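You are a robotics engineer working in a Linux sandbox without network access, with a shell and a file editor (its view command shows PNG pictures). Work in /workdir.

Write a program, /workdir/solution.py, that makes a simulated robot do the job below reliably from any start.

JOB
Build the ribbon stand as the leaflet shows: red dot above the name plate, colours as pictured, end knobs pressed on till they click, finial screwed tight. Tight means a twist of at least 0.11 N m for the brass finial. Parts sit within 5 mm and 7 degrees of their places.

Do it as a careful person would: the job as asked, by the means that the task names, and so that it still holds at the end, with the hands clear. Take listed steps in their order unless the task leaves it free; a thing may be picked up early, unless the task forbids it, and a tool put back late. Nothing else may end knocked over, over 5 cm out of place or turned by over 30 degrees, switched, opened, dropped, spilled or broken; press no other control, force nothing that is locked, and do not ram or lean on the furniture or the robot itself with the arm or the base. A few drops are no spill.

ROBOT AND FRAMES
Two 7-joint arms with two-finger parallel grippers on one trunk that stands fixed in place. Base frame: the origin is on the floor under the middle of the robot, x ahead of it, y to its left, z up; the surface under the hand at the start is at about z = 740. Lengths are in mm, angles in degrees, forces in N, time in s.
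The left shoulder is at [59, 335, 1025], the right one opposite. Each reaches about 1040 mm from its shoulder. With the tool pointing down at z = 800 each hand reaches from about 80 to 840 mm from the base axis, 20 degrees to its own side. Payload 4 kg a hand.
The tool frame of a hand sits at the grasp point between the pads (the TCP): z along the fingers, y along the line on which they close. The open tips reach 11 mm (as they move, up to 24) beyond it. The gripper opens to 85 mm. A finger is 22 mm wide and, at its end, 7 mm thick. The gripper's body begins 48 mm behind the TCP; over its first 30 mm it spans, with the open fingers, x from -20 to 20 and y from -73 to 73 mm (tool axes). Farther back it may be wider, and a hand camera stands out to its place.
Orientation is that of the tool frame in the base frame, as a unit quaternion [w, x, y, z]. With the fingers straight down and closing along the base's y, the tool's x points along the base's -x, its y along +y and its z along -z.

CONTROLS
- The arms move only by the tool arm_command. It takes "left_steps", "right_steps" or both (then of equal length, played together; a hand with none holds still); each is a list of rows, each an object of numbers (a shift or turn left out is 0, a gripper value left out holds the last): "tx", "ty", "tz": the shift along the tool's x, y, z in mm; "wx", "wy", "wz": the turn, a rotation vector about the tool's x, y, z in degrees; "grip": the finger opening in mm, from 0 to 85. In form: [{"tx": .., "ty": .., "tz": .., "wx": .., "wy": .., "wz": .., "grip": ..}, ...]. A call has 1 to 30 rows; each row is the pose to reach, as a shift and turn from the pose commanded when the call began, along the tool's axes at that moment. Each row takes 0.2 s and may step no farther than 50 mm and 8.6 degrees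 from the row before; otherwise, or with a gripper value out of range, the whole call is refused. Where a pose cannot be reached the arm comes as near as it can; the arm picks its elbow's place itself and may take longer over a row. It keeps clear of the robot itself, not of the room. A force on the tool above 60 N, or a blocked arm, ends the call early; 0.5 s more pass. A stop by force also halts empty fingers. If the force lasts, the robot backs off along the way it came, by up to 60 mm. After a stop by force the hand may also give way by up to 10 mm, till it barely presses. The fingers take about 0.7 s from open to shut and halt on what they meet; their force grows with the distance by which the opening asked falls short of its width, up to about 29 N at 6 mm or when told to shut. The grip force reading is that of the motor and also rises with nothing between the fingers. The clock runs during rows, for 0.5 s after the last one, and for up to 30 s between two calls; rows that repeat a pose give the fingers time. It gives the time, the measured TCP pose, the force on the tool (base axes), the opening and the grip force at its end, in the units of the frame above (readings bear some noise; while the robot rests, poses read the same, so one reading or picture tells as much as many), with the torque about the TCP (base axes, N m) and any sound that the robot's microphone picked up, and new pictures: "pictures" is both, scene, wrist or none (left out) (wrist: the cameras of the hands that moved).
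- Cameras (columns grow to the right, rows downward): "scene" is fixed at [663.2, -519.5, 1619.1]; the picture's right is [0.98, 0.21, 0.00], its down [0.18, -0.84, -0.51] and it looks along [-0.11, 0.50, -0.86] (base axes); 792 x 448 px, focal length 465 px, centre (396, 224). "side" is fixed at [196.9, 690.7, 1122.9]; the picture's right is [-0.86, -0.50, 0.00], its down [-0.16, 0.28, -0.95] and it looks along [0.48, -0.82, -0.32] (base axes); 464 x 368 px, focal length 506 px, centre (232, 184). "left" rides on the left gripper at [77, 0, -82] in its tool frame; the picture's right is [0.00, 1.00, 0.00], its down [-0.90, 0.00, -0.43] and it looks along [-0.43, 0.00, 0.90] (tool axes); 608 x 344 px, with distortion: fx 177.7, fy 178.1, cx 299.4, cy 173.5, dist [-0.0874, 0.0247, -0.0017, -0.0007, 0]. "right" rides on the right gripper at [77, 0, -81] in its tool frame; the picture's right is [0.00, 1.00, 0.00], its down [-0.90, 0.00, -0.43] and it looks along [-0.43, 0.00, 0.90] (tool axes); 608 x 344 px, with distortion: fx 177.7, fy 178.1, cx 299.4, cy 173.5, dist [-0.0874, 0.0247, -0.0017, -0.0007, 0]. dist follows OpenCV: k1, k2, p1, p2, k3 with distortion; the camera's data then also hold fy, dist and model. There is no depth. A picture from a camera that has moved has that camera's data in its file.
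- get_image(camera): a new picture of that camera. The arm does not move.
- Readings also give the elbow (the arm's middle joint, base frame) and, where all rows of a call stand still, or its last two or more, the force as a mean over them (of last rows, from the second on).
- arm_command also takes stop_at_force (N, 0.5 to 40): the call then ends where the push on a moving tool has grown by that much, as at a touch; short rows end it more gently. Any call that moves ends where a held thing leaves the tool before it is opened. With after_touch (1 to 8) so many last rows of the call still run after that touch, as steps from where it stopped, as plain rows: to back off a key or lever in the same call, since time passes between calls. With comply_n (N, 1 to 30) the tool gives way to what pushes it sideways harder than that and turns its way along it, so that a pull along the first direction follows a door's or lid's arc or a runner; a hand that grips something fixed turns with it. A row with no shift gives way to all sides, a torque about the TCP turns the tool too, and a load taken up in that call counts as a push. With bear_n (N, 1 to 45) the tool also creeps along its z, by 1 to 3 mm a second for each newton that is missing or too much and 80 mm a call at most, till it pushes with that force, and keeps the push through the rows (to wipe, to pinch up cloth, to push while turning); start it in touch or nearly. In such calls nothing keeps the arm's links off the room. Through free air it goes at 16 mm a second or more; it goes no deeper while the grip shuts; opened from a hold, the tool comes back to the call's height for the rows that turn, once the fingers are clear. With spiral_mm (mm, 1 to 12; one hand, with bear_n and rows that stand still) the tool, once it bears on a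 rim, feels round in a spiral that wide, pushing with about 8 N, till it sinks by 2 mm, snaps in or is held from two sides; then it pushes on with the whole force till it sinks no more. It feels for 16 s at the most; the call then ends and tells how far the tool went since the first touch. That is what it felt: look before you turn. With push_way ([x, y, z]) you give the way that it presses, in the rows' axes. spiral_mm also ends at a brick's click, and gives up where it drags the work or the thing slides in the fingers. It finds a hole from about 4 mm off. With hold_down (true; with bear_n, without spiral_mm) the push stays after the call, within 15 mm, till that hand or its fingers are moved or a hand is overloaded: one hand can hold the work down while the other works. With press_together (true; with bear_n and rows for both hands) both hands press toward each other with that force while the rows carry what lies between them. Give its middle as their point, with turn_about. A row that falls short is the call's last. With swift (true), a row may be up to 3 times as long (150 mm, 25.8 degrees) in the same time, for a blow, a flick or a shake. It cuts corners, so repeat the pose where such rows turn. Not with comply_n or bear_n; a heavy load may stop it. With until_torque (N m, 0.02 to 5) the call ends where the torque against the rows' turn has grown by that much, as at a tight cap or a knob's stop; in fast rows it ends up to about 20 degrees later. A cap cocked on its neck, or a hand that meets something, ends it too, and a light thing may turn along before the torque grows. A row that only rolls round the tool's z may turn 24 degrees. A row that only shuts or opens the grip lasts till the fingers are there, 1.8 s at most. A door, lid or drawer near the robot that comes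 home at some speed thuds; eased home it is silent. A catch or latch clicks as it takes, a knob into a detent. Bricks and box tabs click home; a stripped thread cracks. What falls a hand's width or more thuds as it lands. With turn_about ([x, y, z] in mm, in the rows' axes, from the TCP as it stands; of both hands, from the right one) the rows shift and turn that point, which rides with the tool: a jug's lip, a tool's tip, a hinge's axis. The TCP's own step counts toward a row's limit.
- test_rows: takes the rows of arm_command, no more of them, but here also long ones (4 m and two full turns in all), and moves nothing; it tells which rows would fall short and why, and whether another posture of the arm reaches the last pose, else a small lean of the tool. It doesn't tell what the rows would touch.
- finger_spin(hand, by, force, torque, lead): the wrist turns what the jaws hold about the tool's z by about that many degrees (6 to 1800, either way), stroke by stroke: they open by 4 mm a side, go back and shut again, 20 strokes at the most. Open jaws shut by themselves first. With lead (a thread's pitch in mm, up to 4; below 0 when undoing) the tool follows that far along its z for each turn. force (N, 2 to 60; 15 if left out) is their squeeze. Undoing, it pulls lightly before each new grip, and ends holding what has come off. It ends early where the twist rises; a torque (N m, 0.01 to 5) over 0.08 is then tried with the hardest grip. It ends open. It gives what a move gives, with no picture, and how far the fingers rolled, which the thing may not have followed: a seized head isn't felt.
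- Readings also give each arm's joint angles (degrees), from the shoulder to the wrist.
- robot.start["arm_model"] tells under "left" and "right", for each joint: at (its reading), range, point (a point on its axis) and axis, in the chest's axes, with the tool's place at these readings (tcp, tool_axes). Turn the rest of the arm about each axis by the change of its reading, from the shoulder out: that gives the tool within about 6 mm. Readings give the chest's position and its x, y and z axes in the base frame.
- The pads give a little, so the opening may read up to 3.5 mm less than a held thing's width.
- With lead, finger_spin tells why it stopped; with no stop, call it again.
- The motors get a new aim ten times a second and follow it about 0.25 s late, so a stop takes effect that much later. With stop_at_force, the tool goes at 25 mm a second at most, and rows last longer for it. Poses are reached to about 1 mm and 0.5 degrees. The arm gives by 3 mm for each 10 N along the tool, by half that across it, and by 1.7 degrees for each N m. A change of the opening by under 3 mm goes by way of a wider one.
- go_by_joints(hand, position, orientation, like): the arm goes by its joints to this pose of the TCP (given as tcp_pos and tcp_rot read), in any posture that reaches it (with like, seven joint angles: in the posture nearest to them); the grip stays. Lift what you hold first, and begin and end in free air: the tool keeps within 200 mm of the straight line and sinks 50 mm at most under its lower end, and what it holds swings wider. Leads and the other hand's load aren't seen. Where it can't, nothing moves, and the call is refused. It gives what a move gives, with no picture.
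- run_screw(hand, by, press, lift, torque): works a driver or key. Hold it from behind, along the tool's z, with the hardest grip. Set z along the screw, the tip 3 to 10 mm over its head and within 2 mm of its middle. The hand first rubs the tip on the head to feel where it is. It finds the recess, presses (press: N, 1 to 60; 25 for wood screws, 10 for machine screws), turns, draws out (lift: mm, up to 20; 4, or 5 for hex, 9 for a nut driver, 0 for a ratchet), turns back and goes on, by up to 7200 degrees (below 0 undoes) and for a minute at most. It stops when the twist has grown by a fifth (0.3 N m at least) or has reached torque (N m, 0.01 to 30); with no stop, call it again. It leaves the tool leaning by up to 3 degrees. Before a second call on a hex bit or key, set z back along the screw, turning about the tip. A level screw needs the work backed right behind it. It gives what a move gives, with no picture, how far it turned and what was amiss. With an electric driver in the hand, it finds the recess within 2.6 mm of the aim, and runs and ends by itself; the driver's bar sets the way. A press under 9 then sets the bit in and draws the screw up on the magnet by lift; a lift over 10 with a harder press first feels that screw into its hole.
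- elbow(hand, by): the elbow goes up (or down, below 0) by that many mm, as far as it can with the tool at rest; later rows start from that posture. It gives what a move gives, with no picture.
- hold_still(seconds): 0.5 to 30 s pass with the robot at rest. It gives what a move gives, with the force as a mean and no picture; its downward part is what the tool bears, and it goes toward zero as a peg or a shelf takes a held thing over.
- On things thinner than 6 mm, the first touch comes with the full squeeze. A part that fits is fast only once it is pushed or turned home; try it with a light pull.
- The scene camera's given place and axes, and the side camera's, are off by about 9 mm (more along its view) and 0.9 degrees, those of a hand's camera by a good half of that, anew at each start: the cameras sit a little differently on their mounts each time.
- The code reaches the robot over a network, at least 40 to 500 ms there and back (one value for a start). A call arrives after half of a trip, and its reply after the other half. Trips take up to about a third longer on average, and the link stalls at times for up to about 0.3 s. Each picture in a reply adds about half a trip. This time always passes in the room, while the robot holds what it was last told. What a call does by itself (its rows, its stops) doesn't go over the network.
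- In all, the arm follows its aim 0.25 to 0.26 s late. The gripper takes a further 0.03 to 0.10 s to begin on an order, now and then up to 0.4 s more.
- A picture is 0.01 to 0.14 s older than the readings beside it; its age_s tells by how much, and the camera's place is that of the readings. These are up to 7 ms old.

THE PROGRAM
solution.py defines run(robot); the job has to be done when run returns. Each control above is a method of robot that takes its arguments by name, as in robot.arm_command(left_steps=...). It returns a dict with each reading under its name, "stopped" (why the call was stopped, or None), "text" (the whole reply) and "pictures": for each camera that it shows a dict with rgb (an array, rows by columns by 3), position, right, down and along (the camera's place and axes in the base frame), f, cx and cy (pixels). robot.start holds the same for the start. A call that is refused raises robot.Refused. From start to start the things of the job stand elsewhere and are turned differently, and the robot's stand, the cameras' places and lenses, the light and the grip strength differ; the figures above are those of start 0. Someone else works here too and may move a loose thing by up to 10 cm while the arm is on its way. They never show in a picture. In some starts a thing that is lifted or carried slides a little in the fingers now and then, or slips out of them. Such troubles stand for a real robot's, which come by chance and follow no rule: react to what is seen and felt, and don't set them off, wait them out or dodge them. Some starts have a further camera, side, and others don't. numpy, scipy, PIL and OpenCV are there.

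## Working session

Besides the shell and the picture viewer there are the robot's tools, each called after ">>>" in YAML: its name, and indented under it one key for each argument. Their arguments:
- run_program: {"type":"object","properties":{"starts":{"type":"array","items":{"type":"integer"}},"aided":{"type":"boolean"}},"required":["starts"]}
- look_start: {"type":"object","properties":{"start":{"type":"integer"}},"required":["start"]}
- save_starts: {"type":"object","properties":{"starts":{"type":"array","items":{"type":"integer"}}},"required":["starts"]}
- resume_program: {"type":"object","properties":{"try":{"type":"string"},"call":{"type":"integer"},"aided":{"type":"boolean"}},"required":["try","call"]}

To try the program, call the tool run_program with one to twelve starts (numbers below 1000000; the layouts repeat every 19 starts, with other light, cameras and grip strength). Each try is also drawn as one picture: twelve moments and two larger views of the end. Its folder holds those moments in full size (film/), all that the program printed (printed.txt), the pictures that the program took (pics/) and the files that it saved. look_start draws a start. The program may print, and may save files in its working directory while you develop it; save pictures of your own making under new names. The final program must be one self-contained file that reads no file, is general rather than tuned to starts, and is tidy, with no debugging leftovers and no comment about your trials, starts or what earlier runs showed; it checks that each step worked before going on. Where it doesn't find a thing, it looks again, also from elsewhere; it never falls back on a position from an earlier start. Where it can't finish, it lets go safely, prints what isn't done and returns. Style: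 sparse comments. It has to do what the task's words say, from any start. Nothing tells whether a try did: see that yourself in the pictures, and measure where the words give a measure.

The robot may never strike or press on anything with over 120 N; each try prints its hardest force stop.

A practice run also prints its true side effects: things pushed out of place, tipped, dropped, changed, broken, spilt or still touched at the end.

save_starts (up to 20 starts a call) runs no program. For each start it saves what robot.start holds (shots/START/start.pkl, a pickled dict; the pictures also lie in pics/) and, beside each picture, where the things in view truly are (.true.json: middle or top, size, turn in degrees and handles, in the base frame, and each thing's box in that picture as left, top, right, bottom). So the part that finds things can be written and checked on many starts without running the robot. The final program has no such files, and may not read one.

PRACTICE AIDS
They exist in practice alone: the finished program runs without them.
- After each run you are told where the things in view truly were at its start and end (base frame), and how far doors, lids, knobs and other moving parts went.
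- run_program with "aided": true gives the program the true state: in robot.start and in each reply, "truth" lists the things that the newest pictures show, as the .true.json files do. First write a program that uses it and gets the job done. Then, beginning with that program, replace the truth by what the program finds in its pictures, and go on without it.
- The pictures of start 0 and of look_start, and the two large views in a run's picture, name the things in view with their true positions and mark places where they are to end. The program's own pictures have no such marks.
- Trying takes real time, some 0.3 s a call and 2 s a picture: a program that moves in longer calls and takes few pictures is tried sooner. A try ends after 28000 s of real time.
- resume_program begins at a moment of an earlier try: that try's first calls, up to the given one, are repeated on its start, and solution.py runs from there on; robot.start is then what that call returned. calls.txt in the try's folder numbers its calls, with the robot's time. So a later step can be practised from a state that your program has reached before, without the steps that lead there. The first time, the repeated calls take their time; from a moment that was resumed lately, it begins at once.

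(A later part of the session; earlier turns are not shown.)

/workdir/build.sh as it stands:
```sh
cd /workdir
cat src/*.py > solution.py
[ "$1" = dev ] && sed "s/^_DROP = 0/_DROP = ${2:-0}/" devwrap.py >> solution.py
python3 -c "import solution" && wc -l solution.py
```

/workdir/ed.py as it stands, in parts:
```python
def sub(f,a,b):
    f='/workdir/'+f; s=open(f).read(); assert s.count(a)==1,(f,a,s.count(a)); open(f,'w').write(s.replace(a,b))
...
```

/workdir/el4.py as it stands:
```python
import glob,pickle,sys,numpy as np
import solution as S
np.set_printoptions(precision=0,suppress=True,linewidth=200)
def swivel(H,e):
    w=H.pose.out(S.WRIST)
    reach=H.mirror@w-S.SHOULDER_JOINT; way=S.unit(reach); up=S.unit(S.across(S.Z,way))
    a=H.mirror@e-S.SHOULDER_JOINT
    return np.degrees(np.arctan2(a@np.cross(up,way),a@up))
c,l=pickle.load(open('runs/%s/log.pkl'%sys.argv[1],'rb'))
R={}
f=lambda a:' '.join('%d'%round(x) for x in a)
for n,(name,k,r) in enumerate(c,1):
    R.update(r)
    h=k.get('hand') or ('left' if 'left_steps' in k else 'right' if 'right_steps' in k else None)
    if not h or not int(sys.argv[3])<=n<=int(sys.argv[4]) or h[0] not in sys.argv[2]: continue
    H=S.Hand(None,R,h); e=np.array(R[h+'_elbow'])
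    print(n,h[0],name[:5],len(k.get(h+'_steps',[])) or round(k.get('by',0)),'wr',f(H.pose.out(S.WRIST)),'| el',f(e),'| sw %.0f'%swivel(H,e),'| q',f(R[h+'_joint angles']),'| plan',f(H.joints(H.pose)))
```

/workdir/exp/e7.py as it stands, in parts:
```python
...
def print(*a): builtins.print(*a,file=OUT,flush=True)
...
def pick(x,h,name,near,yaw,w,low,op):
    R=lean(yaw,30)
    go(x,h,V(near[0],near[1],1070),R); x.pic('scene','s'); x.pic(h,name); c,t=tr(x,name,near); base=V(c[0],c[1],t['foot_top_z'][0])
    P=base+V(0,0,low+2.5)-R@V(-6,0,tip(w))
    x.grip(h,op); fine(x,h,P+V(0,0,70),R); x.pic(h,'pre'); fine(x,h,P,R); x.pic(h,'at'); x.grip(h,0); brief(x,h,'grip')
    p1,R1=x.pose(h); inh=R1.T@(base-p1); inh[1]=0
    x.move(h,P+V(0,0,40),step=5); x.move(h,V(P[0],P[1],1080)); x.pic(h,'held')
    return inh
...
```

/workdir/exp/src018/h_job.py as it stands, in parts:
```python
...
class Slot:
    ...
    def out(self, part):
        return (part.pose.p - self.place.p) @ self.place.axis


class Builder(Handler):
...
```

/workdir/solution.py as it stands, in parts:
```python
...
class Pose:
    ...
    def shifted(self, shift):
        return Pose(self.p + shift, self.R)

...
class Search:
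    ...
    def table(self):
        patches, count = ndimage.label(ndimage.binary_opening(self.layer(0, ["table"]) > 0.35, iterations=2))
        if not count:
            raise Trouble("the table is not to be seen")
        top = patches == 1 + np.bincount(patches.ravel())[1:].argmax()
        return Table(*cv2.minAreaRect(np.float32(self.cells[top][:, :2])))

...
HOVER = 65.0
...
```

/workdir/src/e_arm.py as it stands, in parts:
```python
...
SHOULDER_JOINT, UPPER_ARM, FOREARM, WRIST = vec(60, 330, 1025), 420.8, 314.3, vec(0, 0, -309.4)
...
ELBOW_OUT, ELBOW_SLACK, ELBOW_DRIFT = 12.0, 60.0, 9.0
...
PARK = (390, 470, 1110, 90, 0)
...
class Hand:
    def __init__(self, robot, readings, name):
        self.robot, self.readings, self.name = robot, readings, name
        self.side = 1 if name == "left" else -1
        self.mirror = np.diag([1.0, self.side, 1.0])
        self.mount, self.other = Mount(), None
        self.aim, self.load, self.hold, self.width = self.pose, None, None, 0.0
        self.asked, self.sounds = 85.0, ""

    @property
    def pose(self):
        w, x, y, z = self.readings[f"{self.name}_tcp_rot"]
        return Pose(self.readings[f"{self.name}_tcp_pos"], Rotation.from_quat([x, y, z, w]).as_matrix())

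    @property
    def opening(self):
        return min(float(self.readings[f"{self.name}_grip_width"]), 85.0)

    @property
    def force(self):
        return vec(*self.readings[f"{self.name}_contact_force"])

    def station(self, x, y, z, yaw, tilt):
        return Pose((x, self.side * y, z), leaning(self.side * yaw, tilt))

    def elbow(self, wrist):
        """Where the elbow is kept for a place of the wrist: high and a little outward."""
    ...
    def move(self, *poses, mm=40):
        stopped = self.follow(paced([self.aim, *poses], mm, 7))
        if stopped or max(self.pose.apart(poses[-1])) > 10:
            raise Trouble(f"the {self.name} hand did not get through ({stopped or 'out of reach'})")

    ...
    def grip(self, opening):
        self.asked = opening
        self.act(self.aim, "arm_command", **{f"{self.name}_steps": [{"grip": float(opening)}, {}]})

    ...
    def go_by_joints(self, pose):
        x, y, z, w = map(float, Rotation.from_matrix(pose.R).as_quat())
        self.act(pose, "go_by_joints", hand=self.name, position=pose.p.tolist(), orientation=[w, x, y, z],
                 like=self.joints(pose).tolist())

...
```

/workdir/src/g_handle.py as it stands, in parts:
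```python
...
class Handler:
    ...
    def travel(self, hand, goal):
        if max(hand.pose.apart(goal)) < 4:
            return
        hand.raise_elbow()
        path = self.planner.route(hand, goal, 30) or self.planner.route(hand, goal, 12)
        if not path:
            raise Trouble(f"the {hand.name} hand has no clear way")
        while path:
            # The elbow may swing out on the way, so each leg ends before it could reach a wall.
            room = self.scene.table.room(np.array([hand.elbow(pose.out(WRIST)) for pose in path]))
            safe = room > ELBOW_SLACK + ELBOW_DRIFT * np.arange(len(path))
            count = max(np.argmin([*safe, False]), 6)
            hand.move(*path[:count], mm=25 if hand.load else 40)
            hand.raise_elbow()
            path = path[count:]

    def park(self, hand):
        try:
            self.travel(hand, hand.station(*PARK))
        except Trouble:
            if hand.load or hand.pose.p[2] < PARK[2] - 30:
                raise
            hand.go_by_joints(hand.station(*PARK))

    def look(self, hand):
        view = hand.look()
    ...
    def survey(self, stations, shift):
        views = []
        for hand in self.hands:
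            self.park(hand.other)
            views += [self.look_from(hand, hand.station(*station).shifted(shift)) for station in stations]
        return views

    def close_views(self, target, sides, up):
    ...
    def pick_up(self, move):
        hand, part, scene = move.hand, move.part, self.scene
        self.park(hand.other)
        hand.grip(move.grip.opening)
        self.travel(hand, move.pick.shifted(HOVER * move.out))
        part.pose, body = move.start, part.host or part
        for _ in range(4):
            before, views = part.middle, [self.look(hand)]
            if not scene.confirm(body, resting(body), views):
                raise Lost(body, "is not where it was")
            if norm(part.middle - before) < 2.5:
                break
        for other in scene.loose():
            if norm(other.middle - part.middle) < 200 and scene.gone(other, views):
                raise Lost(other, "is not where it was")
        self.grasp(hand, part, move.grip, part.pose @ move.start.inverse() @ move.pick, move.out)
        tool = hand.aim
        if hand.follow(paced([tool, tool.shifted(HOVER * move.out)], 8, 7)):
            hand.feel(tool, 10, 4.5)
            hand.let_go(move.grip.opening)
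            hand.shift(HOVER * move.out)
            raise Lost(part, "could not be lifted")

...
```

```bash
cd /workdir && python3 el4.py 020_start128 l 220 226; python3 el4.py 020_start128 l 294 298;  python3 el4.py 020_start12 r 50 57; python3 el4.py 020_start12 r 140 144; python3 el4.py 020_start121 l 90 118
```

```text
223 l arm_c 11 wr 311 231 1297 | el 47 317 1445 | sw -3 | q -114 0 -132 118 19 76 84 | plan -70 9 -100 119 23 82 69
224 l arm_c 8 wr 392 467 1421 | el 143 271 1435 | sw -20 | q -154 -13 -114 86 -12 88 130 | plan -68 10 -55 88 8 87 103
295 l arm_c 9 wr 259 219 1317 | el 18 387 1440 | sw 5 | q -114 9 -144 121 39 77 62 | plan -102 12 -140 122 39 82 55
296 l arm_c 14 wr 119 -44 1154 | el 2 129 1390 | sw -17 | q -78 -29 -146 115 62 46 8 | plan 63 28 -25 116 76 73 -5
54 r arm_c 7 wr 313 -268 1305 | el 38 -324 1442 | sw -2 | q -26 -2 -38 118 17 69 80 | plan -90 9 -113 119 26 74 66
55 r arm_c 14 wr 174 81 1107 | el 255 -120 1333 | sw 27 | q 49 43 -39 108 65 64 -6 | plan 61 37 -20 109 56 53 2
56 r elbow 27 wr 174 80 1108 | el 197 -108 1356 | sw 15 | q 59 38 -22 109 57 54 1 | plan 61 37 -20 109 56 53 2
141 r arm_c 2 wr 390 -471 1420 | el 89 -380 1442 | sw 8 | q -52 8 -34 87 5 86 108 | plan -69 10 -55 88 8 86 104
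142 r arm_c 7 wr 305 -240 1337 | el 16 -303 1445 | sw -8 | q -37 -6 -50 114 12 73 89 | plan -96 9 -125 115 22 79 70
143 r arm_c 13 wr 175 110 1214 | el 252 -158 1360 | sw 32 | q 44 38 -51 96 58 79 8 | plan 60 30 -23 97 44 67 18
144 r elbow 30 wr 175 109 1214 | el 185 -156 1388 | sw 16 | q 56 31 -29 96 47 69 16 | plan 60 30 -23 97 44 66 18
93 l arm_c 10 wr 260 295 1252 | el 10 323 1442 | sw -3 | q -13 -6 -20 133 -34 29 130 | plan -113 11 -131 134 -3 24 96
106 l arm_c 10 wr 514 120 1368 | el 253 293 1397 | sw 14 | q 12 28 -23 69 11 85 50 | plan 12 28 -22 70 10 85 51
107 l arm_c 2 wr 513 120 1369 | el 252 299 1396 | sw 15 | q 12 28 -23 69 11 85 51 | plan 12 28 -22 70 10 85 51
108 l arm_c 15 wr 514 122 1304 | el 266 298 1391 | sw 14 | q 11 30 -22 78 12 74 50 | plan 11 29 -22 79 11 74 50
109 l finge 720 wr 512 121 1302 | el 263 296 1391 | sw 14 | q 12 30 -21 79 11 73 51 | plan 12 29 -22 79 11 73 50
110 l finge 720 wr 509 115 1301 | el 263 285 1392 | sw 12 | q 13 30 -20 79 12 73 49 | plan 12 29 -22 80 13 73 49
111 l finge 720 wr 506 111 1301 | el 260 288 1391 | sw 13 | q 14 30 -20 79 13 73 52 | plan 13 29 -22 80 13 73 51
112 l arm_c 2 wr 506 111 1301 | el 260 288 1391 | sw 13 | q 14 30 -20 79 13 73 52 | plan 13 29 -22 80 13 73 51
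113 l arm_c 9 wr 505 111 1366 | el 249 291 1399 | sw 13 | q 14 28 -21 70 12 84 53 | plan 13 27 -22 71 12 84 52
114 l arm_c 9 wr 274 242 1281 | el 20 332 1443 | sw -2 | q -2 -5 -22 126 5 32 99 | plan -95 10 -126 126 29 36 73
115 l arm_c 2 wr 274 242 1281 | el 22 335 1444 | sw -2 | q -2 -5 -22 126 5 32 100 | plan -95 10 -126 126 29 36 73
117 l arm_c 8 wr 284 9 1294 | el 169 269 1427 | sw 11 | q 32 18 -29 100 39 84 32 | plan 28 17 -35 101 40 85 31
```

```bash
cd /workdir && python3 - <<'EOF'
from ed import sub
sub('src/g_handle.py','''            # The elbow may swing out on the way, so each leg ends before it could reach a wall.
            room = self.scene.table.room(np.array([hand.elbow(pose.out(WRIST)) for pose in path]))
            safe = room > ELBOW_SLACK + ELBOW_DRIFT * np.arange(len(path))
''','''            # The elbow wanders on the way, so each leg is short and ends before it could reach a wall.
            room = self.scene.table.room(np.array([hand.elbow(pose.out(WRIST)) for pose in path[:16]]))
            safe = room > ELBOW_SLACK + ELBOW_DRIFT * np.arange(len(room))
''')
sub('src/g_handle.py','''        try:
            self.travel(hand, hand.station(*PARK))
        except Trouble:
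            if hand.load or hand.pose.p[2] < PARK[2] - 30:
                raise
            hand.go_by_joints(hand.station(*PARK))
''','''        home = hand.station(*PARK)
        try:
            self.travel(hand, home)
        except Trouble:
            if hand.load or hand.pose.p[2] < PARK[2] - 30:
                raise
            hand.go_by_joints(home)
        if hand.wound_up:
            with contextlib.suppress(Trouble):
                hand.go_by_joints(home)

    def approach(self, hand, goal):
        """Brings a hand to its work in the usual posture, with the other hand out of the way."""
        self.park(hand.other)
        self.travel(hand, goal)
        if hand.wound_up:
            self.park(hand)
            self.travel(hand, goal)
''')
sub('src/g_handle.py','''        self.park(hand.other)
        hand.grip(move.grip.opening)
        self.travel(hand, move.pick.shifted(HOVER * move.out))
''','''        hand.grip(move.grip.opening)
        self.approach(hand, move.pick.shifted(HOVER * move.out))
''')
sub('src/h_job.py','''        self.park(hand.other)
        self.travel(hand, move.put.shifted(HOVER * way))
''','''        self.approach(hand, move.put.shifted(HOVER * way))
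''')
sub('src/h_job.py','''        self.park(hand.other)
        self.travel(hand, tool.shifted(HOVER * Z))
''','''        self.approach(hand, tool.shifted(HOVER * Z))
''')
sub('src/e_arm.py','''    def station(self''','''    @property
    def wound_up(self):
        """Whether the shoulder has swung through the upright, which leaves its joints little range."""
        return self.readings[f"{self.name}_joint angles"][1] < 0

    def station(self''')
EOF
sh build.sh
cat >> solution.py <<'EOF'


def run(robot):
    b = Builder(robot); h = b.hands[0]
    print(h.readings['left_joint angles'], h.wound_up, h.pose.p, h.readings['clock'])
    b.park(h)
    print(h.readings['left_joint angles'], h.wound_up, h.pose.p, h.readings['clock'], h.readings['stopped'])
EOF
```

```text
1904 solution.py
```

>>> resume_program:
  try: "020_start128"
  call: 224

```text
start 128: the program ran to its end; ended at 693 s after 1 calls; force stops 0; side effects: none; picture: runs/021_start128/film.png
truly, at the start (base frame, mm): iron foot middle [447.0, 47.0, 761.0], turned 105.0 degrees; wooden post middle [590.0, 286.0, 848.0], turned -84.0 degrees; spool arm middle [325.0, 254.0, 789.0], turned -72.0 degrees; small red ribbon spool middle [302.0, -320.0, 755.0], turned -1.0 degrees; spool arm middle [346.0, 188.0, 789.0], turned -72.0 degrees; small gold ribbon spool middle [540.0, -438.0, 755.0], turned -174.0 degrees; spool arm middle [391.0, 276.0, 789.0], turned -72.0 degrees; small blue ribbon spool middle [428.0, -130.0, 755.0], turned -125.0 degrees; spool arm middle [413.0, 209.0, 789.0], turned -72.0 degrees; small pink ribbon spool middle [460.0, -236.0, 755.0], turned -174.0 degrees; brass finial middle [366.0, -335.0, 758.0], turned 171.0 degrees; end knob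 middle [256.0, 172.0, 750.0], turned 36.0 degrees; end knob middle [332.0, 125.0, 750.0], turned -20.0 degrees; end knob middle [274.0, 58.0, 750.0], turned -132.0 degrees; end knob middle [341.0, -165.0, 750.0], turned 104.0 degrees; arm holder middle [369.0, 232.0, 755.0], turned -72.0 degrees
truly, at the end (base frame, mm): iron foot middle [447.0, 47.0, 761.0], turned 105.0 degrees; wooden post middle [447.0, 47.0, 860.0], turned 105.0 degrees; spool arm middle [439.0, 77.0, 933.0], turned -166.0 degrees; small red ribbon spool middle [302.0, -320.0, 755.0], turned -1.0 degrees; spool arm middle [455.0, 17.0, 897.0], turned -165.0 degrees; small gold ribbon spool middle [540.0, -438.0, 755.0], turned -174.0 degrees; spool arm middle [439.0, 77.0, 855.0], turned -164.0 degrees; small blue ribbon spool middle [428.0, -130.0, 755.0], turned -125.0 degrees; spool arm middle [455.0, 17.0, 819.0], turned -165.0 degrees; small pink ribbon spool middle [460.0, -236.0, 755.0], turned -174.0 degrees; brass finial middle [447.0, 47.0, 975.0], turned -68.0 degrees; end knob middle [256.0, 172.0, 750.0], turned 36.0 degrees; end knob middle [332.0, 125.0, 750.0], turned -20.0 degrees; end knob middle [274.0, 58.0, 750.0], turned -132.0 degrees; end knob middle [341.0, -165.0, 750.0], turned 104.0 degrees; ribbon stand leaflet middle [696.0, -43.0, 873.0], turned -82.0 degrees
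[-154.0, -13.3, -114.2, 86.5, -11.7, 88.1, 129.8] True [ 390.2  469.  1111.1] 687.9
[-66.8, 11.1, -53.2, 87.1, 8.8, 86.1, 103.4] False [ 389.9  470.1 1109.6] 692.7 None
```

```bash
cd /workdir && sh build.sh dev && (timeout 280 python3 mock.py 0 14 | cut -c1-90 & timeout 280 python3 mock.py 0 7 | cut -c1-90; wait)
```

```text
2013 solution.py
14 OK cpu 13 sim 943 calls 355 pics 86 Lpo0 Rfi0 Lar0 Rar0 Lar1 Rar0 Rsp0 Lsp1 Rsp0 Lsp0 R
7 OK cpu 14 sim 916 calls 360 pics 89 Lfo0 v(581,112,-90) Lpo0 Lfi1 Rar0 Lar0 Rar0 Lar0 Ls
```

>>> run_program:
  starts: [128,147,145,140,138,120,122,123,124,129,131,132]
  aided: false

```text
start 128: the program ran to its end; ended at 1334 s after 509 calls; force stops 0; side effects: none; picture: runs/022_start128/film.png
truly, at the start (base frame, mm): iron foot middle [447.0, 47.0, 761.0], turned 105.0 degrees; wooden post middle [590.0, 286.0, 848.0], turned -84.0 degrees; spool arm middle [325.0, 254.0, 789.0], turned -72.0 degrees; small red ribbon spool middle [302.0, -320.0, 755.0], turned -1.0 degrees; spool arm middle [346.0, 188.0, 789.0], turned -72.0 degrees; small gold ribbon spool middle [540.0, -438.0, 755.0], turned -174.0 degrees; spool arm middle [391.0, 276.0, 789.0], turned -72.0 degrees; small blue ribbon spool middle [428.0, -130.0, 755.0], turned -125.0 degrees; spool arm middle [413.0, 209.0, 789.0], turned -72.0 degrees; small pink ribbon spool middle [460.0, -236.0, 755.0], turned -174.0 degrees; brass finial middle [366.0, -335.0, 758.0], turned 171.0 degrees; end knob middle [256.0, 172.0, 750.0], turned 36.0 degrees; end knob middle [332.0, 125.0, 750.0], turned -20.0 degrees; end knob middle [274.0, 58.0, 750.0], turned -132.0 degrees; end knob middle [341.0, -165.0, 750.0], turned 104.0 degrees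; arm holder middle [369.0, 232.0, 755.0], turned -72.0 degrees
truly, at the end (base frame, mm): iron foot middle [447.0, 47.0, 761.0], turned 105.0 degrees; wooden post middle [447.0, 47.0, 860.0], turned 105.0 degrees; spool arm middle [439.0, 77.0, 933.0], turned -165.0 degrees; small red ribbon spool middle [458.0, 8.0, 818.0], turned -163.0 degrees; spool arm middle [455.0, 17.0, 897.0], turned -165.0 degrees; small gold ribbon spool middle [437.0, 85.0, 854.0], turned 15.0 degrees; spool arm middle [439.0, 77.0, 855.0], turned -163.0 degrees; small blue ribbon spool middle [457.0, 8.0, 896.0], turned 13.0 degrees; spool arm middle [455.0, 17.0, 819.0], turned -165.0 degrees; small pink ribbon spool middle [437.0, 85.0, 932.0], turned 14.0 degrees; brass finial middle [447.0, 47.0, 975.0], turned -68.0 degrees; end knob middle [428.0, 117.0, 854.0], turned 22.0 degrees; end knob middle [428.0, 117.0, 932.0], turned -165.0 degrees; end knob middle [466.0, -23.0, 896.0], turned 15.0 degrees; end knob middle [466.0, -23.0, 818.0], turned -171.0 degrees; arm holder middle [369.0, 231.0, 755.0], turned -72.0 degrees
The ribbon stand is built.
calls 509 clock 1334 cpu 47

start 147: the program ran to its end; ended at 1248 s after 480 calls; force stops 0; side effects: none; picture: runs/022_start147/film.png
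truly, at the start (base frame, mm): iron foot middle [447.0, 47.0, 761.0], turned 105.0 degrees; wooden post middle [590.0, 286.0, 848.0], turned -84.0 degrees; spool arm middle [325.0, 254.0, 789.0], turned -72.0 degrees; small red ribbon spool middle [302.0, -320.0, 755.0], turned -1.0 degrees; spool arm middle [346.0, 188.0, 789.0], turned -72.0 degrees; small gold ribbon spool middle [540.0, -438.0, 755.0], turned -174.0 degrees; spool arm middle [391.0, 276.0, 789.0], turned -72.0 degrees; small blue ribbon spool middle [428.0, -130.0, 755.0], turned -125.0 degrees; spool arm middle [413.0, 209.0, 789.0], turned -72.0 degrees; small pink ribbon spool middle [460.0, -236.0, 755.0], turned -174.0 degrees; brass finial middle [366.0, -335.0, 758.0], turned 171.0 degrees; end knob middle [256.0, 172.0, 750.0], turned 36.0 degrees; end knob middle [332.0, 125.0, 750.0], turned -20.0 degrees; end knob middle [274.0, 58.0, 750.0], turned -132.0 degrees; end knob middle [341.0, -165.0, 750.0], turned 104.0 degrees; arm holder middle [369.0, 232.0, 755.0], turned -72.0 degrees
truly, at the end (base frame, mm): iron foot middle [447.0, 47.0, 761.0], turned 105.0 degrees; wooden post middle [447.0, 47.0, 860.0], turned 105.0 degrees; spool arm middle [439.0, 77.0, 933.0], turned -165.0 degrees; small red ribbon spool middle [457.0, 9.0, 818.0], turned -164.0 degrees; spool arm middle [454.0, 17.0, 897.0], turned -165.0 degrees; small gold ribbon spool middle [436.0, 85.0, 854.0], turned 15.0 degrees; spool arm middle [438.0, 77.0, 855.0], turned -163.0 degrees; small blue ribbon spool middle [456.0, 8.0, 896.0], turned 13.0 degrees; spool arm middle [455.0, 17.0, 819.0], turned -166.0 degrees; small pink ribbon spool middle [436.0, 86.0, 932.0], turned 13.0 degrees; brass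 finial middle [447.0, 47.0, 975.0], turned -68.0 degrees; end knob middle [427.0, 117.0, 854.0], turned 21.0 degrees; end knob middle [428.0, 117.0, 932.0], turned -165.0 degrees; end knob middle [465.0, -23.0, 896.0], turned 14.0 degrees; end knob middle [465.0, -23.0, 818.0], turned -173.0 degrees; arm holder middle [369.0, 231.0, 755.0], turned -72.0 degrees
The ribbon stand is built.
calls 480 clock 1248 cpu 46

start 145: the program ran to its end; ended at 1811 s after 718 calls; force stops 0; side effects: none; picture: runs/022_start145/film.png
truly, at the start (base frame, mm): iron foot middle [440.0, 118.0, 761.0], turned -88.0 degrees; wooden post middle [660.0, 353.0, 848.0], turned -33.0 degrees; spool arm middle [343.0, 366.0, 789.0], turned -76.0 degrees; small red ribbon spool middle [693.0, -281.0, 755.0], turned -52.0 degrees; spool arm middle [360.0, 299.0, 789.0], turned -76.0 degrees; small gold ribbon spool middle [510.0, -202.0, 755.0], turned 117.0 degrees; spool arm middle [410.0, 384.0, 789.0], turned -76.0 degrees; small blue ribbon spool middle [611.0, 164.0, 755.0], turned -133.0 degrees; spool arm middle [428.0, 316.0, 789.0], turned -76.0 degrees; small pink ribbon spool middle [419.0, -196.0, 755.0], turned -120.0 degrees; brass finial middle [512.0, -34.0, 758.0], turned -48.0 degrees; end knob middle [325.0, 151.0, 750.0], turned 151.0 degrees; end knob middle [337.0, 97.0, 750.0], turned -97.0 degrees; end knob middle [408.0, -68.0, 750.0], turned -60.0 degrees; end knob middle [531.0, -101.0, 750.0], turned 101.0 degrees; arm holder middle [385.0, 341.0, 755.0], turned -76.0 degrees
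truly, at the end (base frame, mm): iron foot middle [440.0, 118.0, 761.0], turned -88.0 degrees; wooden post middle [440.0, 118.0, 860.0], turned -88.0 degrees; spool arm middle [439.0, 149.0, 897.0], turned -8.0 degrees; small red ribbon spool middle [439.0, 159.0, 818.0], turned -88.0 degrees; spool arm middle [441.0, 86.0, 933.0], turned -178.0 degrees; small gold ribbon spool middle [442.0, 79.0, 854.0], turned 176.0 degrees; spool arm middle [439.0, 149.0, 819.0], turned -8.0 degrees; small blue ribbon spool middle [439.0, 159.0, 896.0], turned -1.0 degrees; spool arm middle [441.0, 86.0, 855.0], turned -177.0 degrees; small pink ribbon spool middle [441.0, 79.0, 932.0], turned 0.0 degrees; brass finial middle [440.0, 118.0, 975.0], turned -16.0 degrees; end knob middle [438.0, 191.0, 818.0], turned 2.0 degrees; end knob middle [438.0, 191.0, 896.0], turned -172.0 degrees; end knob middle [443.0, 45.0, 854.0], turned -3.0 degrees; end knob middle [442.0, 45.0, 932.0], turned 166.0 degrees; arm holder middle [385.0, 341.0, 755.0], turned -76.0 degrees
At the knob for the blue spool: the knob slipped out of the fingers.
The ribbon stand is built.
calls 718 clock 1811 cpu 94

start 140: the program ran to its end; ended at 1408 s after 575 calls; force stops 0; side effects: none; picture: runs/022_start140/film.png
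truly, at the start (base frame, mm): iron foot middle [581.0, 153.0, 761.0], turned -84.0 degrees; wooden post middle [404.0, 46.0, 848.0], turned 121.0 degrees; spool arm middle [392.0, 313.0, 789.0], turned -81.0 degrees; small red ribbon spool middle [516.0, -383.0, 755.0], turned -61.0 degrees; spool arm middle [404.0, 244.0, 789.0], turned -81.0 degrees; small gold ribbon spool middle [619.0, -367.0, 755.0], turned 45.0 degrees; spool arm middle [461.0, 325.0, 789.0], turned -81.0 degrees; small blue ribbon spool middle [469.0, -252.0, 755.0], turned -14.0 degrees; spool arm middle [473.0, 256.0, 789.0], turned -81.0 degrees; small pink ribbon spool middle [516.0, -31.0, 755.0], turned -79.0 degrees; brass finial middle [602.0, -239.0, 758.0], turned 148.0 degrees; end knob middle [497.0, 399.0, 750.0], turned 67.0 degrees; end knob middle [337.0, 100.0, 750.0], turned -116.0 degrees; end knob middle [295.0, 45.0, 750.0], turned -23.0 degrees; end knob middle [287.0, -93.0, 750.0], turned -128.0 degrees; arm holder middle [432.0, 284.0, 755.0], turned -81.0 degrees
truly, at the end (base frame, mm): iron foot middle [581.0, 112.0, 761.0], turned -90.0 degrees; wooden post middle [582.0, 112.0, 860.0], turned -90.0 degrees; spool arm middle [582.0, 143.0, 897.0], turned -10.0 degrees; small red ribbon spool middle [582.0, 152.0, 818.0], turned -174.0 degrees; spool arm middle [582.0, 80.0, 933.0], turned -179.0 degrees; small gold ribbon spool middle [582.0, 71.0, 854.0], turned 177.0 degrees; spool arm middle [582.0, 143.0, 819.0], turned -9.0 degrees; small blue ribbon spool middle [582.0, 153.0, 896.0], turned -174.0 degrees; spool arm middle [582.0, 80.0, 855.0], turned -170.0 degrees; small pink ribbon spool middle [582.0, 73.0, 932.0], turned -31.0 degrees; brass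 finial middle [582.0, 112.0, 975.0], turned 149.0 degrees; end knob middle [581.0, 185.0, 818.0], turned 179.0 degrees; end knob middle [582.0, 185.0, 896.0], turned -174.0 degrees; end knob middle [582.0, 39.0, 932.0], turned 3.0 degrees; end knob middle [582.0, 39.0, 854.0], turned 0.0 degrees; arm holder middle [433.0, 284.0, 755.0], turned -81.0 degrees
At the blue spool: the blue spool was not between the fingers.
At the knob for the pink spool: the knob did not stay on.
The ribbon stand is built.
calls 575 clock 1408 cpu 62

start 138: the program ran to its end; ended at 1295 s after 517 calls; force stops 0; side effects: none; picture: runs/022_start138/film.png
truly, at the start (base frame, mm): iron foot middle [467.0, -5.0, 761.0], turned -3.0 degrees; wooden post middle [624.0, -1.0, 848.0], turned 158.0 degrees; spool arm middle [306.0, 192.0, 789.0], turned -74.0 degrees; small red ribbon spool middle [440.0, -199.0, 755.0], turned -148.0 degrees; spool arm middle [324.0, 125.0, 789.0], turned -74.0 degrees; small gold ribbon spool middle [573.0, -383.0, 755.0], turned 145.0 degrees; spool arm middle [373.0, 211.0, 789.0], turned -74.0 degrees; small blue ribbon spool middle [529.0, -116.0, 755.0], turned -85.0 degrees; spool arm middle [392.0, 144.0, 789.0], turned -74.0 degrees; small pink ribbon spool middle [363.0, -320.0, 755.0], turned -9.0 degrees; brass finial middle [334.0, -81.0, 758.0], turned -121.0 degrees; end knob middle [462.0, 156.0, 750.0], turned 127.0 degrees; end knob middle [334.0, 43.0, 750.0], turned -73.0 degrees; end knob middle [329.0, -12.0, 750.0], turned -90.0 degrees; end knob middle [404.0, -106.0, 750.0], turned -104.0 degrees; arm holder middle [349.0, 168.0, 755.0], turned -74.0 degrees
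truly, at the end (base frame, mm): iron foot middle [487.0, 14.0, 761.0], turned -90.0 degrees; wooden post middle [487.0, 14.0, 860.0], turned -90.0 degrees; spool arm middle [487.0, 45.0, 897.0], turned -180.0 degrees; small red ribbon spool middle [487.0, 54.0, 818.0], turned 1.0 degrees; spool arm middle [487.0, -17.0, 933.0], turned -180.0 degrees; small gold ribbon spool middle [487.0, -26.0, 854.0], turned 2.0 degrees; spool arm middle [487.0, 45.0, 819.0], turned -177.0 degrees; small blue ribbon spool middle [487.0, 54.0, 896.0], turned 3.0 degrees; spool arm middle [487.0, -17.0, 855.0], turned -179.0 degrees; small pink ribbon spool middle [486.0, -28.0, 932.0], turned -179.0 degrees; brass finial middle [487.0, 14.0, 975.0], turned -135.0 degrees; end knob middle [486.0, 87.0, 818.0], turned 1.0 degrees; end knob middle [487.0, 87.0, 896.0], turned 2.0 degrees; end knob middle [487.0, -59.0, 932.0], turned -2.0 degrees; end knob middle [487.0, -59.0, 854.0], turned -3.0 degrees
The ribbon stand is built.
calls 517 clock 1295 cpu 47

start 120: the program ran to its end; ended at 1775 s after 665 calls; force stops 0; side effects: none; picture: runs/022_start120/film.png
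truly, at the start (base frame, mm): iron foot middle [467.0, 35.0, 761.0], turned 1.0 degrees; wooden post middle [539.0, 374.0, 848.0], turned 86.0 degrees; spool arm middle [381.0, 321.0, 789.0], turned -85.0 degrees; small red ribbon spool middle [448.0, -204.0, 755.0], turned 101.0 degrees; spool arm middle [387.0, 252.0, 789.0], turned -85.0 degrees; small gold ribbon spool middle [619.0, -21.0, 755.0], turned -74.0 degrees; spool arm middle [450.0, 328.0, 789.0], turned -85.0 degrees; small blue ribbon spool middle [652.0, -166.0, 755.0], turned -142.0 degrees; spool arm middle [457.0, 258.0, 789.0], turned -85.0 degrees; small pink ribbon spool middle [586.0, -342.0, 755.0], turned -142.0 degrees; brass finial middle [478.0, -120.0, 758.0], turned -97.0 degrees; end knob middle [392.0, 410.0, 750.0], turned -165.0 degrees; end knob middle [623.0, 209.0, 750.0], turned -100.0 degrees; end knob middle [459.0, 126.0, 750.0], turned -87.0 degrees; end knob middle [528.0, -116.0, 750.0], turned -179.0 degrees; arm holder middle [419.0, 290.0, 755.0], turned -85.0 degrees
truly, at the end (base frame, mm): iron foot middle [490.0, 5.0, 761.0], turned 90.0 degrees; wooden post middle [490.0, 5.0, 860.0], turned 90.0 degrees; spool arm middle [490.0, 36.0, 933.0], turned -171.0 degrees; small red ribbon spool middle [490.0, -35.0, 818.0], turned 174.0 degrees; spool arm middle [490.0, -26.0, 897.0], turned -179.0 degrees; small gold ribbon spool middle [490.0, 46.0, 854.0], turned -178.0 degrees; spool arm middle [490.0, 37.0, 855.0], turned -3.0 degrees; small blue ribbon spool middle [490.0, -35.0, 896.0], turned -2.0 degrees; spool arm middle [490.0, -26.0, 819.0], turned -10.0 degrees; small pink ribbon spool middle [490.0, 46.0, 932.0], turned 0.0 degrees; brass finial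 middle [490.0, 5.0, 975.0], turned -156.0 degrees; end knob middle [490.0, 78.0, 854.0], turned 0.0 degrees; end knob middle [490.0, 78.0, 932.0], turned -4.0 degrees; end knob middle [490.0, -67.0, 896.0], turned 176.0 degrees; end knob middle [490.0, -67.0, 818.0], turned 0.0 degrees; arm holder middle [418.0, 289.0, 755.0], turned -84.0 degrees
At the foot: the foot is not where it was.
The ribbon stand is built.
calls 665 clock 1775 cpu 93

start 122: the program ran to its end; ended at 1222 s after 514 calls; force stops 0; side effects: none; picture: runs/022_start122/film.png
truly, at the start (base frame, mm): iron foot middle [432.0, -142.0, 761.0], turned 80.0 degrees; wooden post middle [357.0, 140.0, 848.0], turned 30.0 degrees; spool arm middle [455.0, 316.0, 789.0], turned -57.0 degrees; small red ribbon spool middle [561.0, -117.0, 755.0], turned 152.0 degrees; spool arm middle [493.0, 257.0, 789.0], turned -57.0 degrees; small gold ribbon spool middle [598.0, -344.0, 755.0], turned -174.0 degrees; spool arm middle [514.0, 354.0, 789.0], turned -57.0 degrees; small blue ribbon spool middle [590.0, -11.0, 755.0], turned 100.0 degrees; spool arm middle [552.0, 296.0, 789.0], turned -57.0 degrees; small pink ribbon spool middle [387.0, -340.0, 755.0], turned 147.0 degrees; brass finial middle [547.0, -258.0, 758.0], turned -102.0 degrees; end knob middle [361.0, 200.0, 750.0], turned 84.0 degrees; end knob middle [542.0, 63.0, 750.0], turned 25.0 degrees; end knob middle [491.0, 128.0, 750.0], turned -69.0 degrees; end knob middle [430.0, 8.0, 750.0], turned 95.0 degrees; ribbon stand leaflet middle [791.0, 41.0, 873.0], turned -92.0 degrees
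truly, at the end (base frame, mm): iron foot middle [432.0, -142.0, 761.0], turned 80.0 degrees; wooden post middle [433.0, -142.0, 860.0], turned 80.0 degrees; spool arm middle [438.0, -112.0, 933.0], turned -20.0 degrees; small red ribbon spool middle [426.0, -182.0, 818.0], turned -4.0 degrees; spool arm middle [428.0, -173.0, 897.0], turned -21.0 degrees; small gold ribbon spool middle [439.0, -103.0, 854.0], turned -10.0 degrees; spool arm middle [438.0, -112.0, 855.0], turned 180.0 degrees; small blue ribbon spool middle [426.0, -181.0, 896.0], turned 164.0 degrees; spool arm middle [427.0, -173.0, 819.0], turned 180.0 degrees; small pink ribbon spool middle [440.0, -104.0, 932.0], turned 143.0 degrees; brass finial middle [433.0, -142.0, 975.0], turned 23.0 degrees; end knob middle [445.0, -71.0, 854.0], turned -6.0 degrees; end knob middle [421.0, -214.0, 896.0], turned 172.0 degrees; end knob middle [445.0, -71.0, 932.0], turned 176.0 degrees; end knob middle [420.0, -214.0, 818.0], turned -12.0 degrees; arm holder middle [503.0, 306.0, 755.0], turned -57.0 degrees
The ribbon stand is built.
calls 514 clock 1222 cpu 49

start 123: the program ran to its end; ended at 1306 s after 493 calls; force stops 0; side effects: none; picture: runs/022_start123/film.png
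truly, at the start (base frame, mm): iron foot middle [562.0, 80.0, 761.0], turned -103.0 degrees; wooden post middle [417.0, 177.0, 848.0], turned -131.0 degrees; spool arm middle [500.0, 324.0, 789.0], turned -99.0 degrees; small red ribbon spool middle [406.0, -84.0, 755.0], turned 161.0 degrees; spool arm middle [489.0, 255.0, 789.0], turned -99.0 degrees; small gold ribbon spool middle [611.0, -119.0, 755.0], turned 173.0 degrees; spool arm middle [569.0, 313.0, 789.0], turned -99.0 degrees; small blue ribbon spool middle [382.0, -191.0, 755.0], turned -138.0 degrees; spool arm middle [558.0, 244.0, 789.0], turned -99.0 degrees; small pink ribbon spool middle [702.0, -300.0, 755.0], turned -43.0 degrees; brass finial middle [547.0, -247.0, 758.0], turned 170.0 degrees; end knob middle [649.0, 251.0, 750.0], turned 22.0 degrees; end knob middle [380.0, -7.0, 750.0], turned 43.0 degrees; end knob middle [611.0, -50.0, 750.0], turned -49.0 degrees; end knob middle [517.0, -102.0, 750.0], turned -143.0 degrees; arm holder middle [529.0, 284.0, 755.0], turned -99.0 degrees
truly, at the end (base frame, mm): iron foot middle [563.0, 81.0, 761.0], turned -103.0 degrees; wooden post middle [563.0, 80.0, 860.0], turned -103.0 degrees; spool arm middle [569.0, 111.0, 897.0], turned -16.0 degrees; small red ribbon spool middle [571.0, 121.0, 818.0], turned -12.0 degrees; spool arm middle [556.0, 50.0, 933.0], turned 169.0 degrees; small gold ribbon spool middle [554.0, 41.0, 854.0], turned -12.0 degrees; spool arm middle [569.0, 111.0, 819.0], turned -15.0 degrees; small blue ribbon spool middle [571.0, 121.0, 896.0], turned -19.0 degrees; spool arm middle [556.0, 50.0, 855.0], turned 169.0 degrees; small pink ribbon spool middle [554.0, 42.0, 932.0], turned 168.0 degrees; brass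 finial middle [563.0, 80.0, 975.0], turned 112.0 degrees; end knob middle [578.0, 152.0, 818.0], turned 165.0 degrees; end knob middle [578.0, 151.0, 896.0], turned 161.0 degrees; end knob middle [547.0, 9.0, 932.0], turned 170.0 degrees; end knob middle [547.0, 9.0, 854.0], turned -14.0 degrees; arm holder middle [530.0, 284.0, 755.0], turned -99.0 degrees
The ribbon stand is built.
calls 493 clock 1306 cpu 45

start 124: the program ran to its end; ended at 1535 s after 603 calls; force stops 0; side effects: none; picture: runs/022_start124/film.png
truly, at the start (base frame, mm): iron foot middle [546.0, 26.0, 761.0], turned 129.0 degrees; wooden post middle [399.0, 291.0, 848.0], turned -157.0 degrees; spool arm middle [501.0, 319.0, 789.0], turned -71.0 degrees; small red ribbon spool middle [464.0, -229.0, 755.0], turned 98.0 degrees; spool arm middle [524.0, 252.0, 789.0], turned -71.0 degrees; small gold ribbon spool middle [632.0, -145.0, 755.0], turned -7.0 degrees; spool arm middle [568.0, 341.0, 789.0], turned -71.0 degrees; small blue ribbon spool middle [480.0, -136.0, 755.0], turned 120.0 degrees; spool arm middle [590.0, 275.0, 789.0], turned -71.0 degrees; small pink ribbon spool middle [368.0, -333.0, 755.0], turned -31.0 degrees; brass finial middle [639.0, -236.0, 758.0], turned -10.0 degrees; end knob middle [566.0, 176.0, 750.0], turned 74.0 degrees; end knob middle [351.0, -30.0, 750.0], turned -34.0 degrees; end knob middle [391.0, 61.0, 750.0], turned -80.0 degrees; end knob middle [621.0, -335.0, 750.0], turned 72.0 degrees; arm holder middle [546.0, 297.0, 755.0], turned -71.0 degrees
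truly, at the end (base frame, mm): iron foot middle [546.0, 25.0, 761.0], turned 90.0 degrees; wooden post middle [546.0, 25.0, 860.0], turned 90.0 degrees; spool arm middle [546.0, 56.0, 933.0], turned -171.0 degrees; small red ribbon spool middle [546.0, -15.0, 818.0], turned 89.0 degrees; spool arm middle [546.0, -6.0, 897.0], turned -170.0 degrees; small gold ribbon spool middle [546.0, 66.0, 854.0], turned 179.0 degrees; spool arm middle [546.0, 57.0, 855.0], turned -10.0 degrees; small blue ribbon spool middle [547.0, -15.0, 896.0], turned 7.0 degrees; spool arm middle [546.0, -6.0, 819.0], turned -179.0 degrees; small pink ribbon spool middle [546.0, 66.0, 932.0], turned -180.0 degrees; brass finial middle [546.0, 25.0, 975.0], turned 35.0 degrees; end knob middle [546.0, 98.0, 854.0], turned 177.0 degrees; end knob middle [547.0, -47.0, 896.0], turned -175.0 degrees; end knob middle [546.0, 98.0, 932.0], turned -177.0 degrees; end knob middle [547.0, -48.0, 818.0], turned 10.0 degrees; arm holder middle [546.0, 296.0, 755.0], turned -71.0 degrees
The ribbon stand is built.
calls 603 clock 1535 cpu 85

start 129: the program ran to its end; ended at 1396 s after 506 calls; force stops 0; side effects: none; picture: runs/022_start129/film.png
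truly, at the start (base frame, mm): iron foot middle [493.0, -44.0, 761.0], turned -179.0 degrees; wooden post middle [592.0, 238.0, 848.0], turned -82.0 degrees; spool arm middle [378.0, 282.0, 789.0], turned -105.0 degrees; small red ribbon spool middle [353.0, -29.0, 755.0], turned 170.0 degrees; spool arm middle [360.0, 215.0, 789.0], turned -105.0 degrees; small gold ribbon spool middle [594.0, -373.0, 755.0], turned 126.0 degrees; spool arm middle [445.0, 264.0, 789.0], turned -105.0 degrees; small blue ribbon spool middle [455.0, -286.0, 755.0], turned 41.0 degrees; spool arm middle [427.0, 197.0, 789.0], turned -105.0 degrees; small pink ribbon spool middle [615.0, -242.0, 755.0], turned -73.0 degrees; brass finial middle [806.0, -267.0, 758.0], turned 42.0 degrees; end knob middle [527.0, 169.0, 750.0], turned -152.0 degrees; end knob middle [565.0, 74.0, 750.0], turned 43.0 degrees; end knob middle [621.0, 18.0, 750.0], turned 159.0 degrees; end knob middle [609.0, -99.0, 750.0], turned -154.0 degrees; arm holder middle [403.0, 239.0, 755.0], turned -105.0 degrees
truly, at the end (base frame, mm): iron foot middle [494.0, -43.0, 761.0], turned -90.0 degrees; wooden post middle [494.0, -43.0, 860.0], turned -90.0 degrees; spool arm middle [494.0, -12.0, 897.0], turned -9.0 degrees; small red ribbon spool middle [494.0, -4.0, 818.0], turned -1.0 degrees; spool arm middle [494.0, -75.0, 855.0], turned -2.0 degrees; small gold ribbon spool middle [494.0, -84.0, 854.0], turned 1.0 degrees; spool arm middle [494.0, -12.0, 819.0], turned -10.0 degrees; small blue ribbon spool middle [493.0, -4.0, 896.0], turned 174.0 degrees; spool arm middle [494.0, -75.0, 933.0], turned -3.0 degrees; small pink ribbon spool middle [494.0, -83.0, 932.0], turned -176.0 degrees; brass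 finial middle [494.0, -43.0, 975.0], turned 134.0 degrees; end knob middle [494.0, 30.0, 818.0], turned -1.0 degrees; end knob middle [493.0, 29.0, 896.0], turned 178.0 degrees; end knob middle [494.0, -116.0, 932.0], turned 1.0 degrees; end knob middle [494.0, -116.0, 854.0], turned 1.0 degrees; arm holder middle [403.0, 239.0, 755.0], turned -105.0 degrees
The ribbon stand is built.
calls 506 clock 1395 cpu 47

start 131: the program ran to its end; ended at 1353 s after 520 calls; force stops 0; side effects: none; picture: runs/022_start131/film.png
truly, at the start (base frame, mm): iron foot middle [595.0, 44.0, 761.0], turned 110.0 degrees; wooden post middle [478.0, 347.0, 848.0], turned -55.0 degrees; spool arm middle [413.0, 250.0, 789.0], turned -91.0 degrees; small red ribbon spool middle [372.0, -237.0, 755.0], turned -3.0 degrees; spool arm middle [412.0, 180.0, 789.0], turned -91.0 degrees; small gold ribbon spool middle [506.0, -374.0, 755.0], turned -104.0 degrees; spool arm middle [483.0, 249.0, 789.0], turned -91.0 degrees; small blue ribbon spool middle [699.0, -398.0, 755.0], turned 41.0 degrees; spool arm middle [482.0, 179.0, 789.0], turned -91.0 degrees; small pink ribbon spool middle [647.0, -276.0, 755.0], turned -167.0 degrees; brass finial middle [491.0, -136.0, 758.0], turned -138.0 degrees; end knob middle [603.0, 185.0, 750.0], turned -96.0 degrees; end knob middle [412.0, 70.0, 750.0], turned -164.0 degrees; end knob middle [415.0, -172.0, 750.0], turned -64.0 degrees; end knob middle [668.0, -114.0, 750.0], turned 162.0 degrees; arm holder middle [447.0, 214.0, 755.0], turned -91.0 degrees
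truly, at the end (base frame, mm): iron foot middle [594.0, 43.0, 761.0], turned 90.0 degrees; wooden post middle [594.0, 43.0, 860.0], turned 90.0 degrees; spool arm middle [594.0, 74.0, 933.0], turned -172.0 degrees; small red ribbon spool middle [594.0, 3.0, 818.0], turned -179.0 degrees; spool arm middle [594.0, 12.0, 897.0], turned -179.0 degrees; small gold ribbon spool middle [594.0, 84.0, 854.0], turned -2.0 degrees; spool arm middle [594.0, 75.0, 855.0], turned -10.0 degrees; small blue ribbon spool middle [594.0, 3.0, 896.0], turned 174.0 degrees; spool arm middle [594.0, 12.0, 819.0], turned -10.0 degrees; small pink ribbon spool middle [594.0, 83.0, 932.0], turned 1.0 degrees; brass finial middle [594.0, 43.0, 975.0], turned -138.0 degrees; end knob middle [595.0, 116.0, 932.0], turned -6.0 degrees; end knob middle [595.0, 116.0, 854.0], turned -3.0 degrees; end knob middle [594.0, -30.0, 818.0], turned -170.0 degrees; end knob middle [594.0, -29.0, 896.0], turned 0.0 degrees; arm holder middle [447.0, 214.0, 755.0], turned -90.0 degrees
At the knob for the blue spool: the knob was not between the fingers.
The ribbon stand is built.
calls 520 clock 1353 cpu 50

start 132: the program ran to its end; ended at 1345 s after 561 calls; force stops 0; side effects: none; picture: runs/022_start132/film.png
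truly, at the start (base frame, mm): iron foot middle [516.0, -42.0, 761.0], turned 14.0 degrees; wooden post middle [742.0, 270.0, 848.0], turned 80.0 degrees; spool arm middle [488.0, 204.0, 789.0], turned -55.0 degrees; small red ribbon spool middle [812.0, -364.0, 755.0], turned 51.0 degrees; spool arm middle [528.0, 146.0, 789.0], turned -55.0 degrees; small gold ribbon spool middle [444.0, -433.0, 755.0], turned 175.0 degrees; spool arm middle [545.0, 244.0, 789.0], turned -55.0 degrees; small blue ribbon spool middle [695.0, -212.0, 755.0], turned -159.0 degrees; spool arm middle [585.0, 187.0, 789.0], turned -55.0 degrees; small pink ribbon spool middle [629.0, -380.0, 755.0], turned 27.0 degrees; brass finial middle [484.0, -185.0, 758.0], turned -139.0 degrees; end knob middle [689.0, 81.0, 750.0], turned 148.0 degrees; end knob middle [393.0, 43.0, 750.0], turned -71.0 degrees; end knob middle [389.0, -137.0, 750.0], turned -162.0 degrees; end knob middle [665.0, -133.0, 750.0], turned 94.0 degrees; arm holder middle [536.0, 195.0, 755.0], turned -55.0 degrees
truly, at the end (base frame, mm): iron foot middle [515.0, -22.0, 761.0], turned 90.0 degrees; wooden post middle [515.0, -21.0, 860.0], turned 90.0 degrees; spool arm middle [515.0, 10.0, 933.0], turned -180.0 degrees; small red ribbon spool middle [515.0, -62.0, 818.0], turned 91.0 degrees; spool arm middle [515.0, -53.0, 897.0], turned 179.0 degrees; small gold ribbon spool middle [515.0, 20.0, 854.0], turned 1.0 degrees; spool arm middle [515.0, 10.0, 855.0], turned -170.0 degrees; small blue ribbon spool middle [515.0, -61.0, 896.0], turned -1.0 degrees; spool arm middle [515.0, -53.0, 819.0], turned -177.0 degrees; small pink ribbon spool middle [515.0, 19.0, 932.0], turned -180.0 degrees; brass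 finial middle [515.0, -21.0, 975.0], turned -7.0 degrees; end knob middle [515.0, 51.0, 932.0], turned 2.0 degrees; end knob middle [515.0, 51.0, 854.0], turned -178.0 degrees; end knob middle [515.0, -94.0, 818.0], turned 1.0 degrees; end knob middle [515.0, -94.0, 896.0], turned 5.0 degrees
Looking again: a spool is not to be seen.
At the red spool: the red spool slipped out of the fingers.
The ribbon stand is built.
calls 561 clock 1345 cpu 63
```

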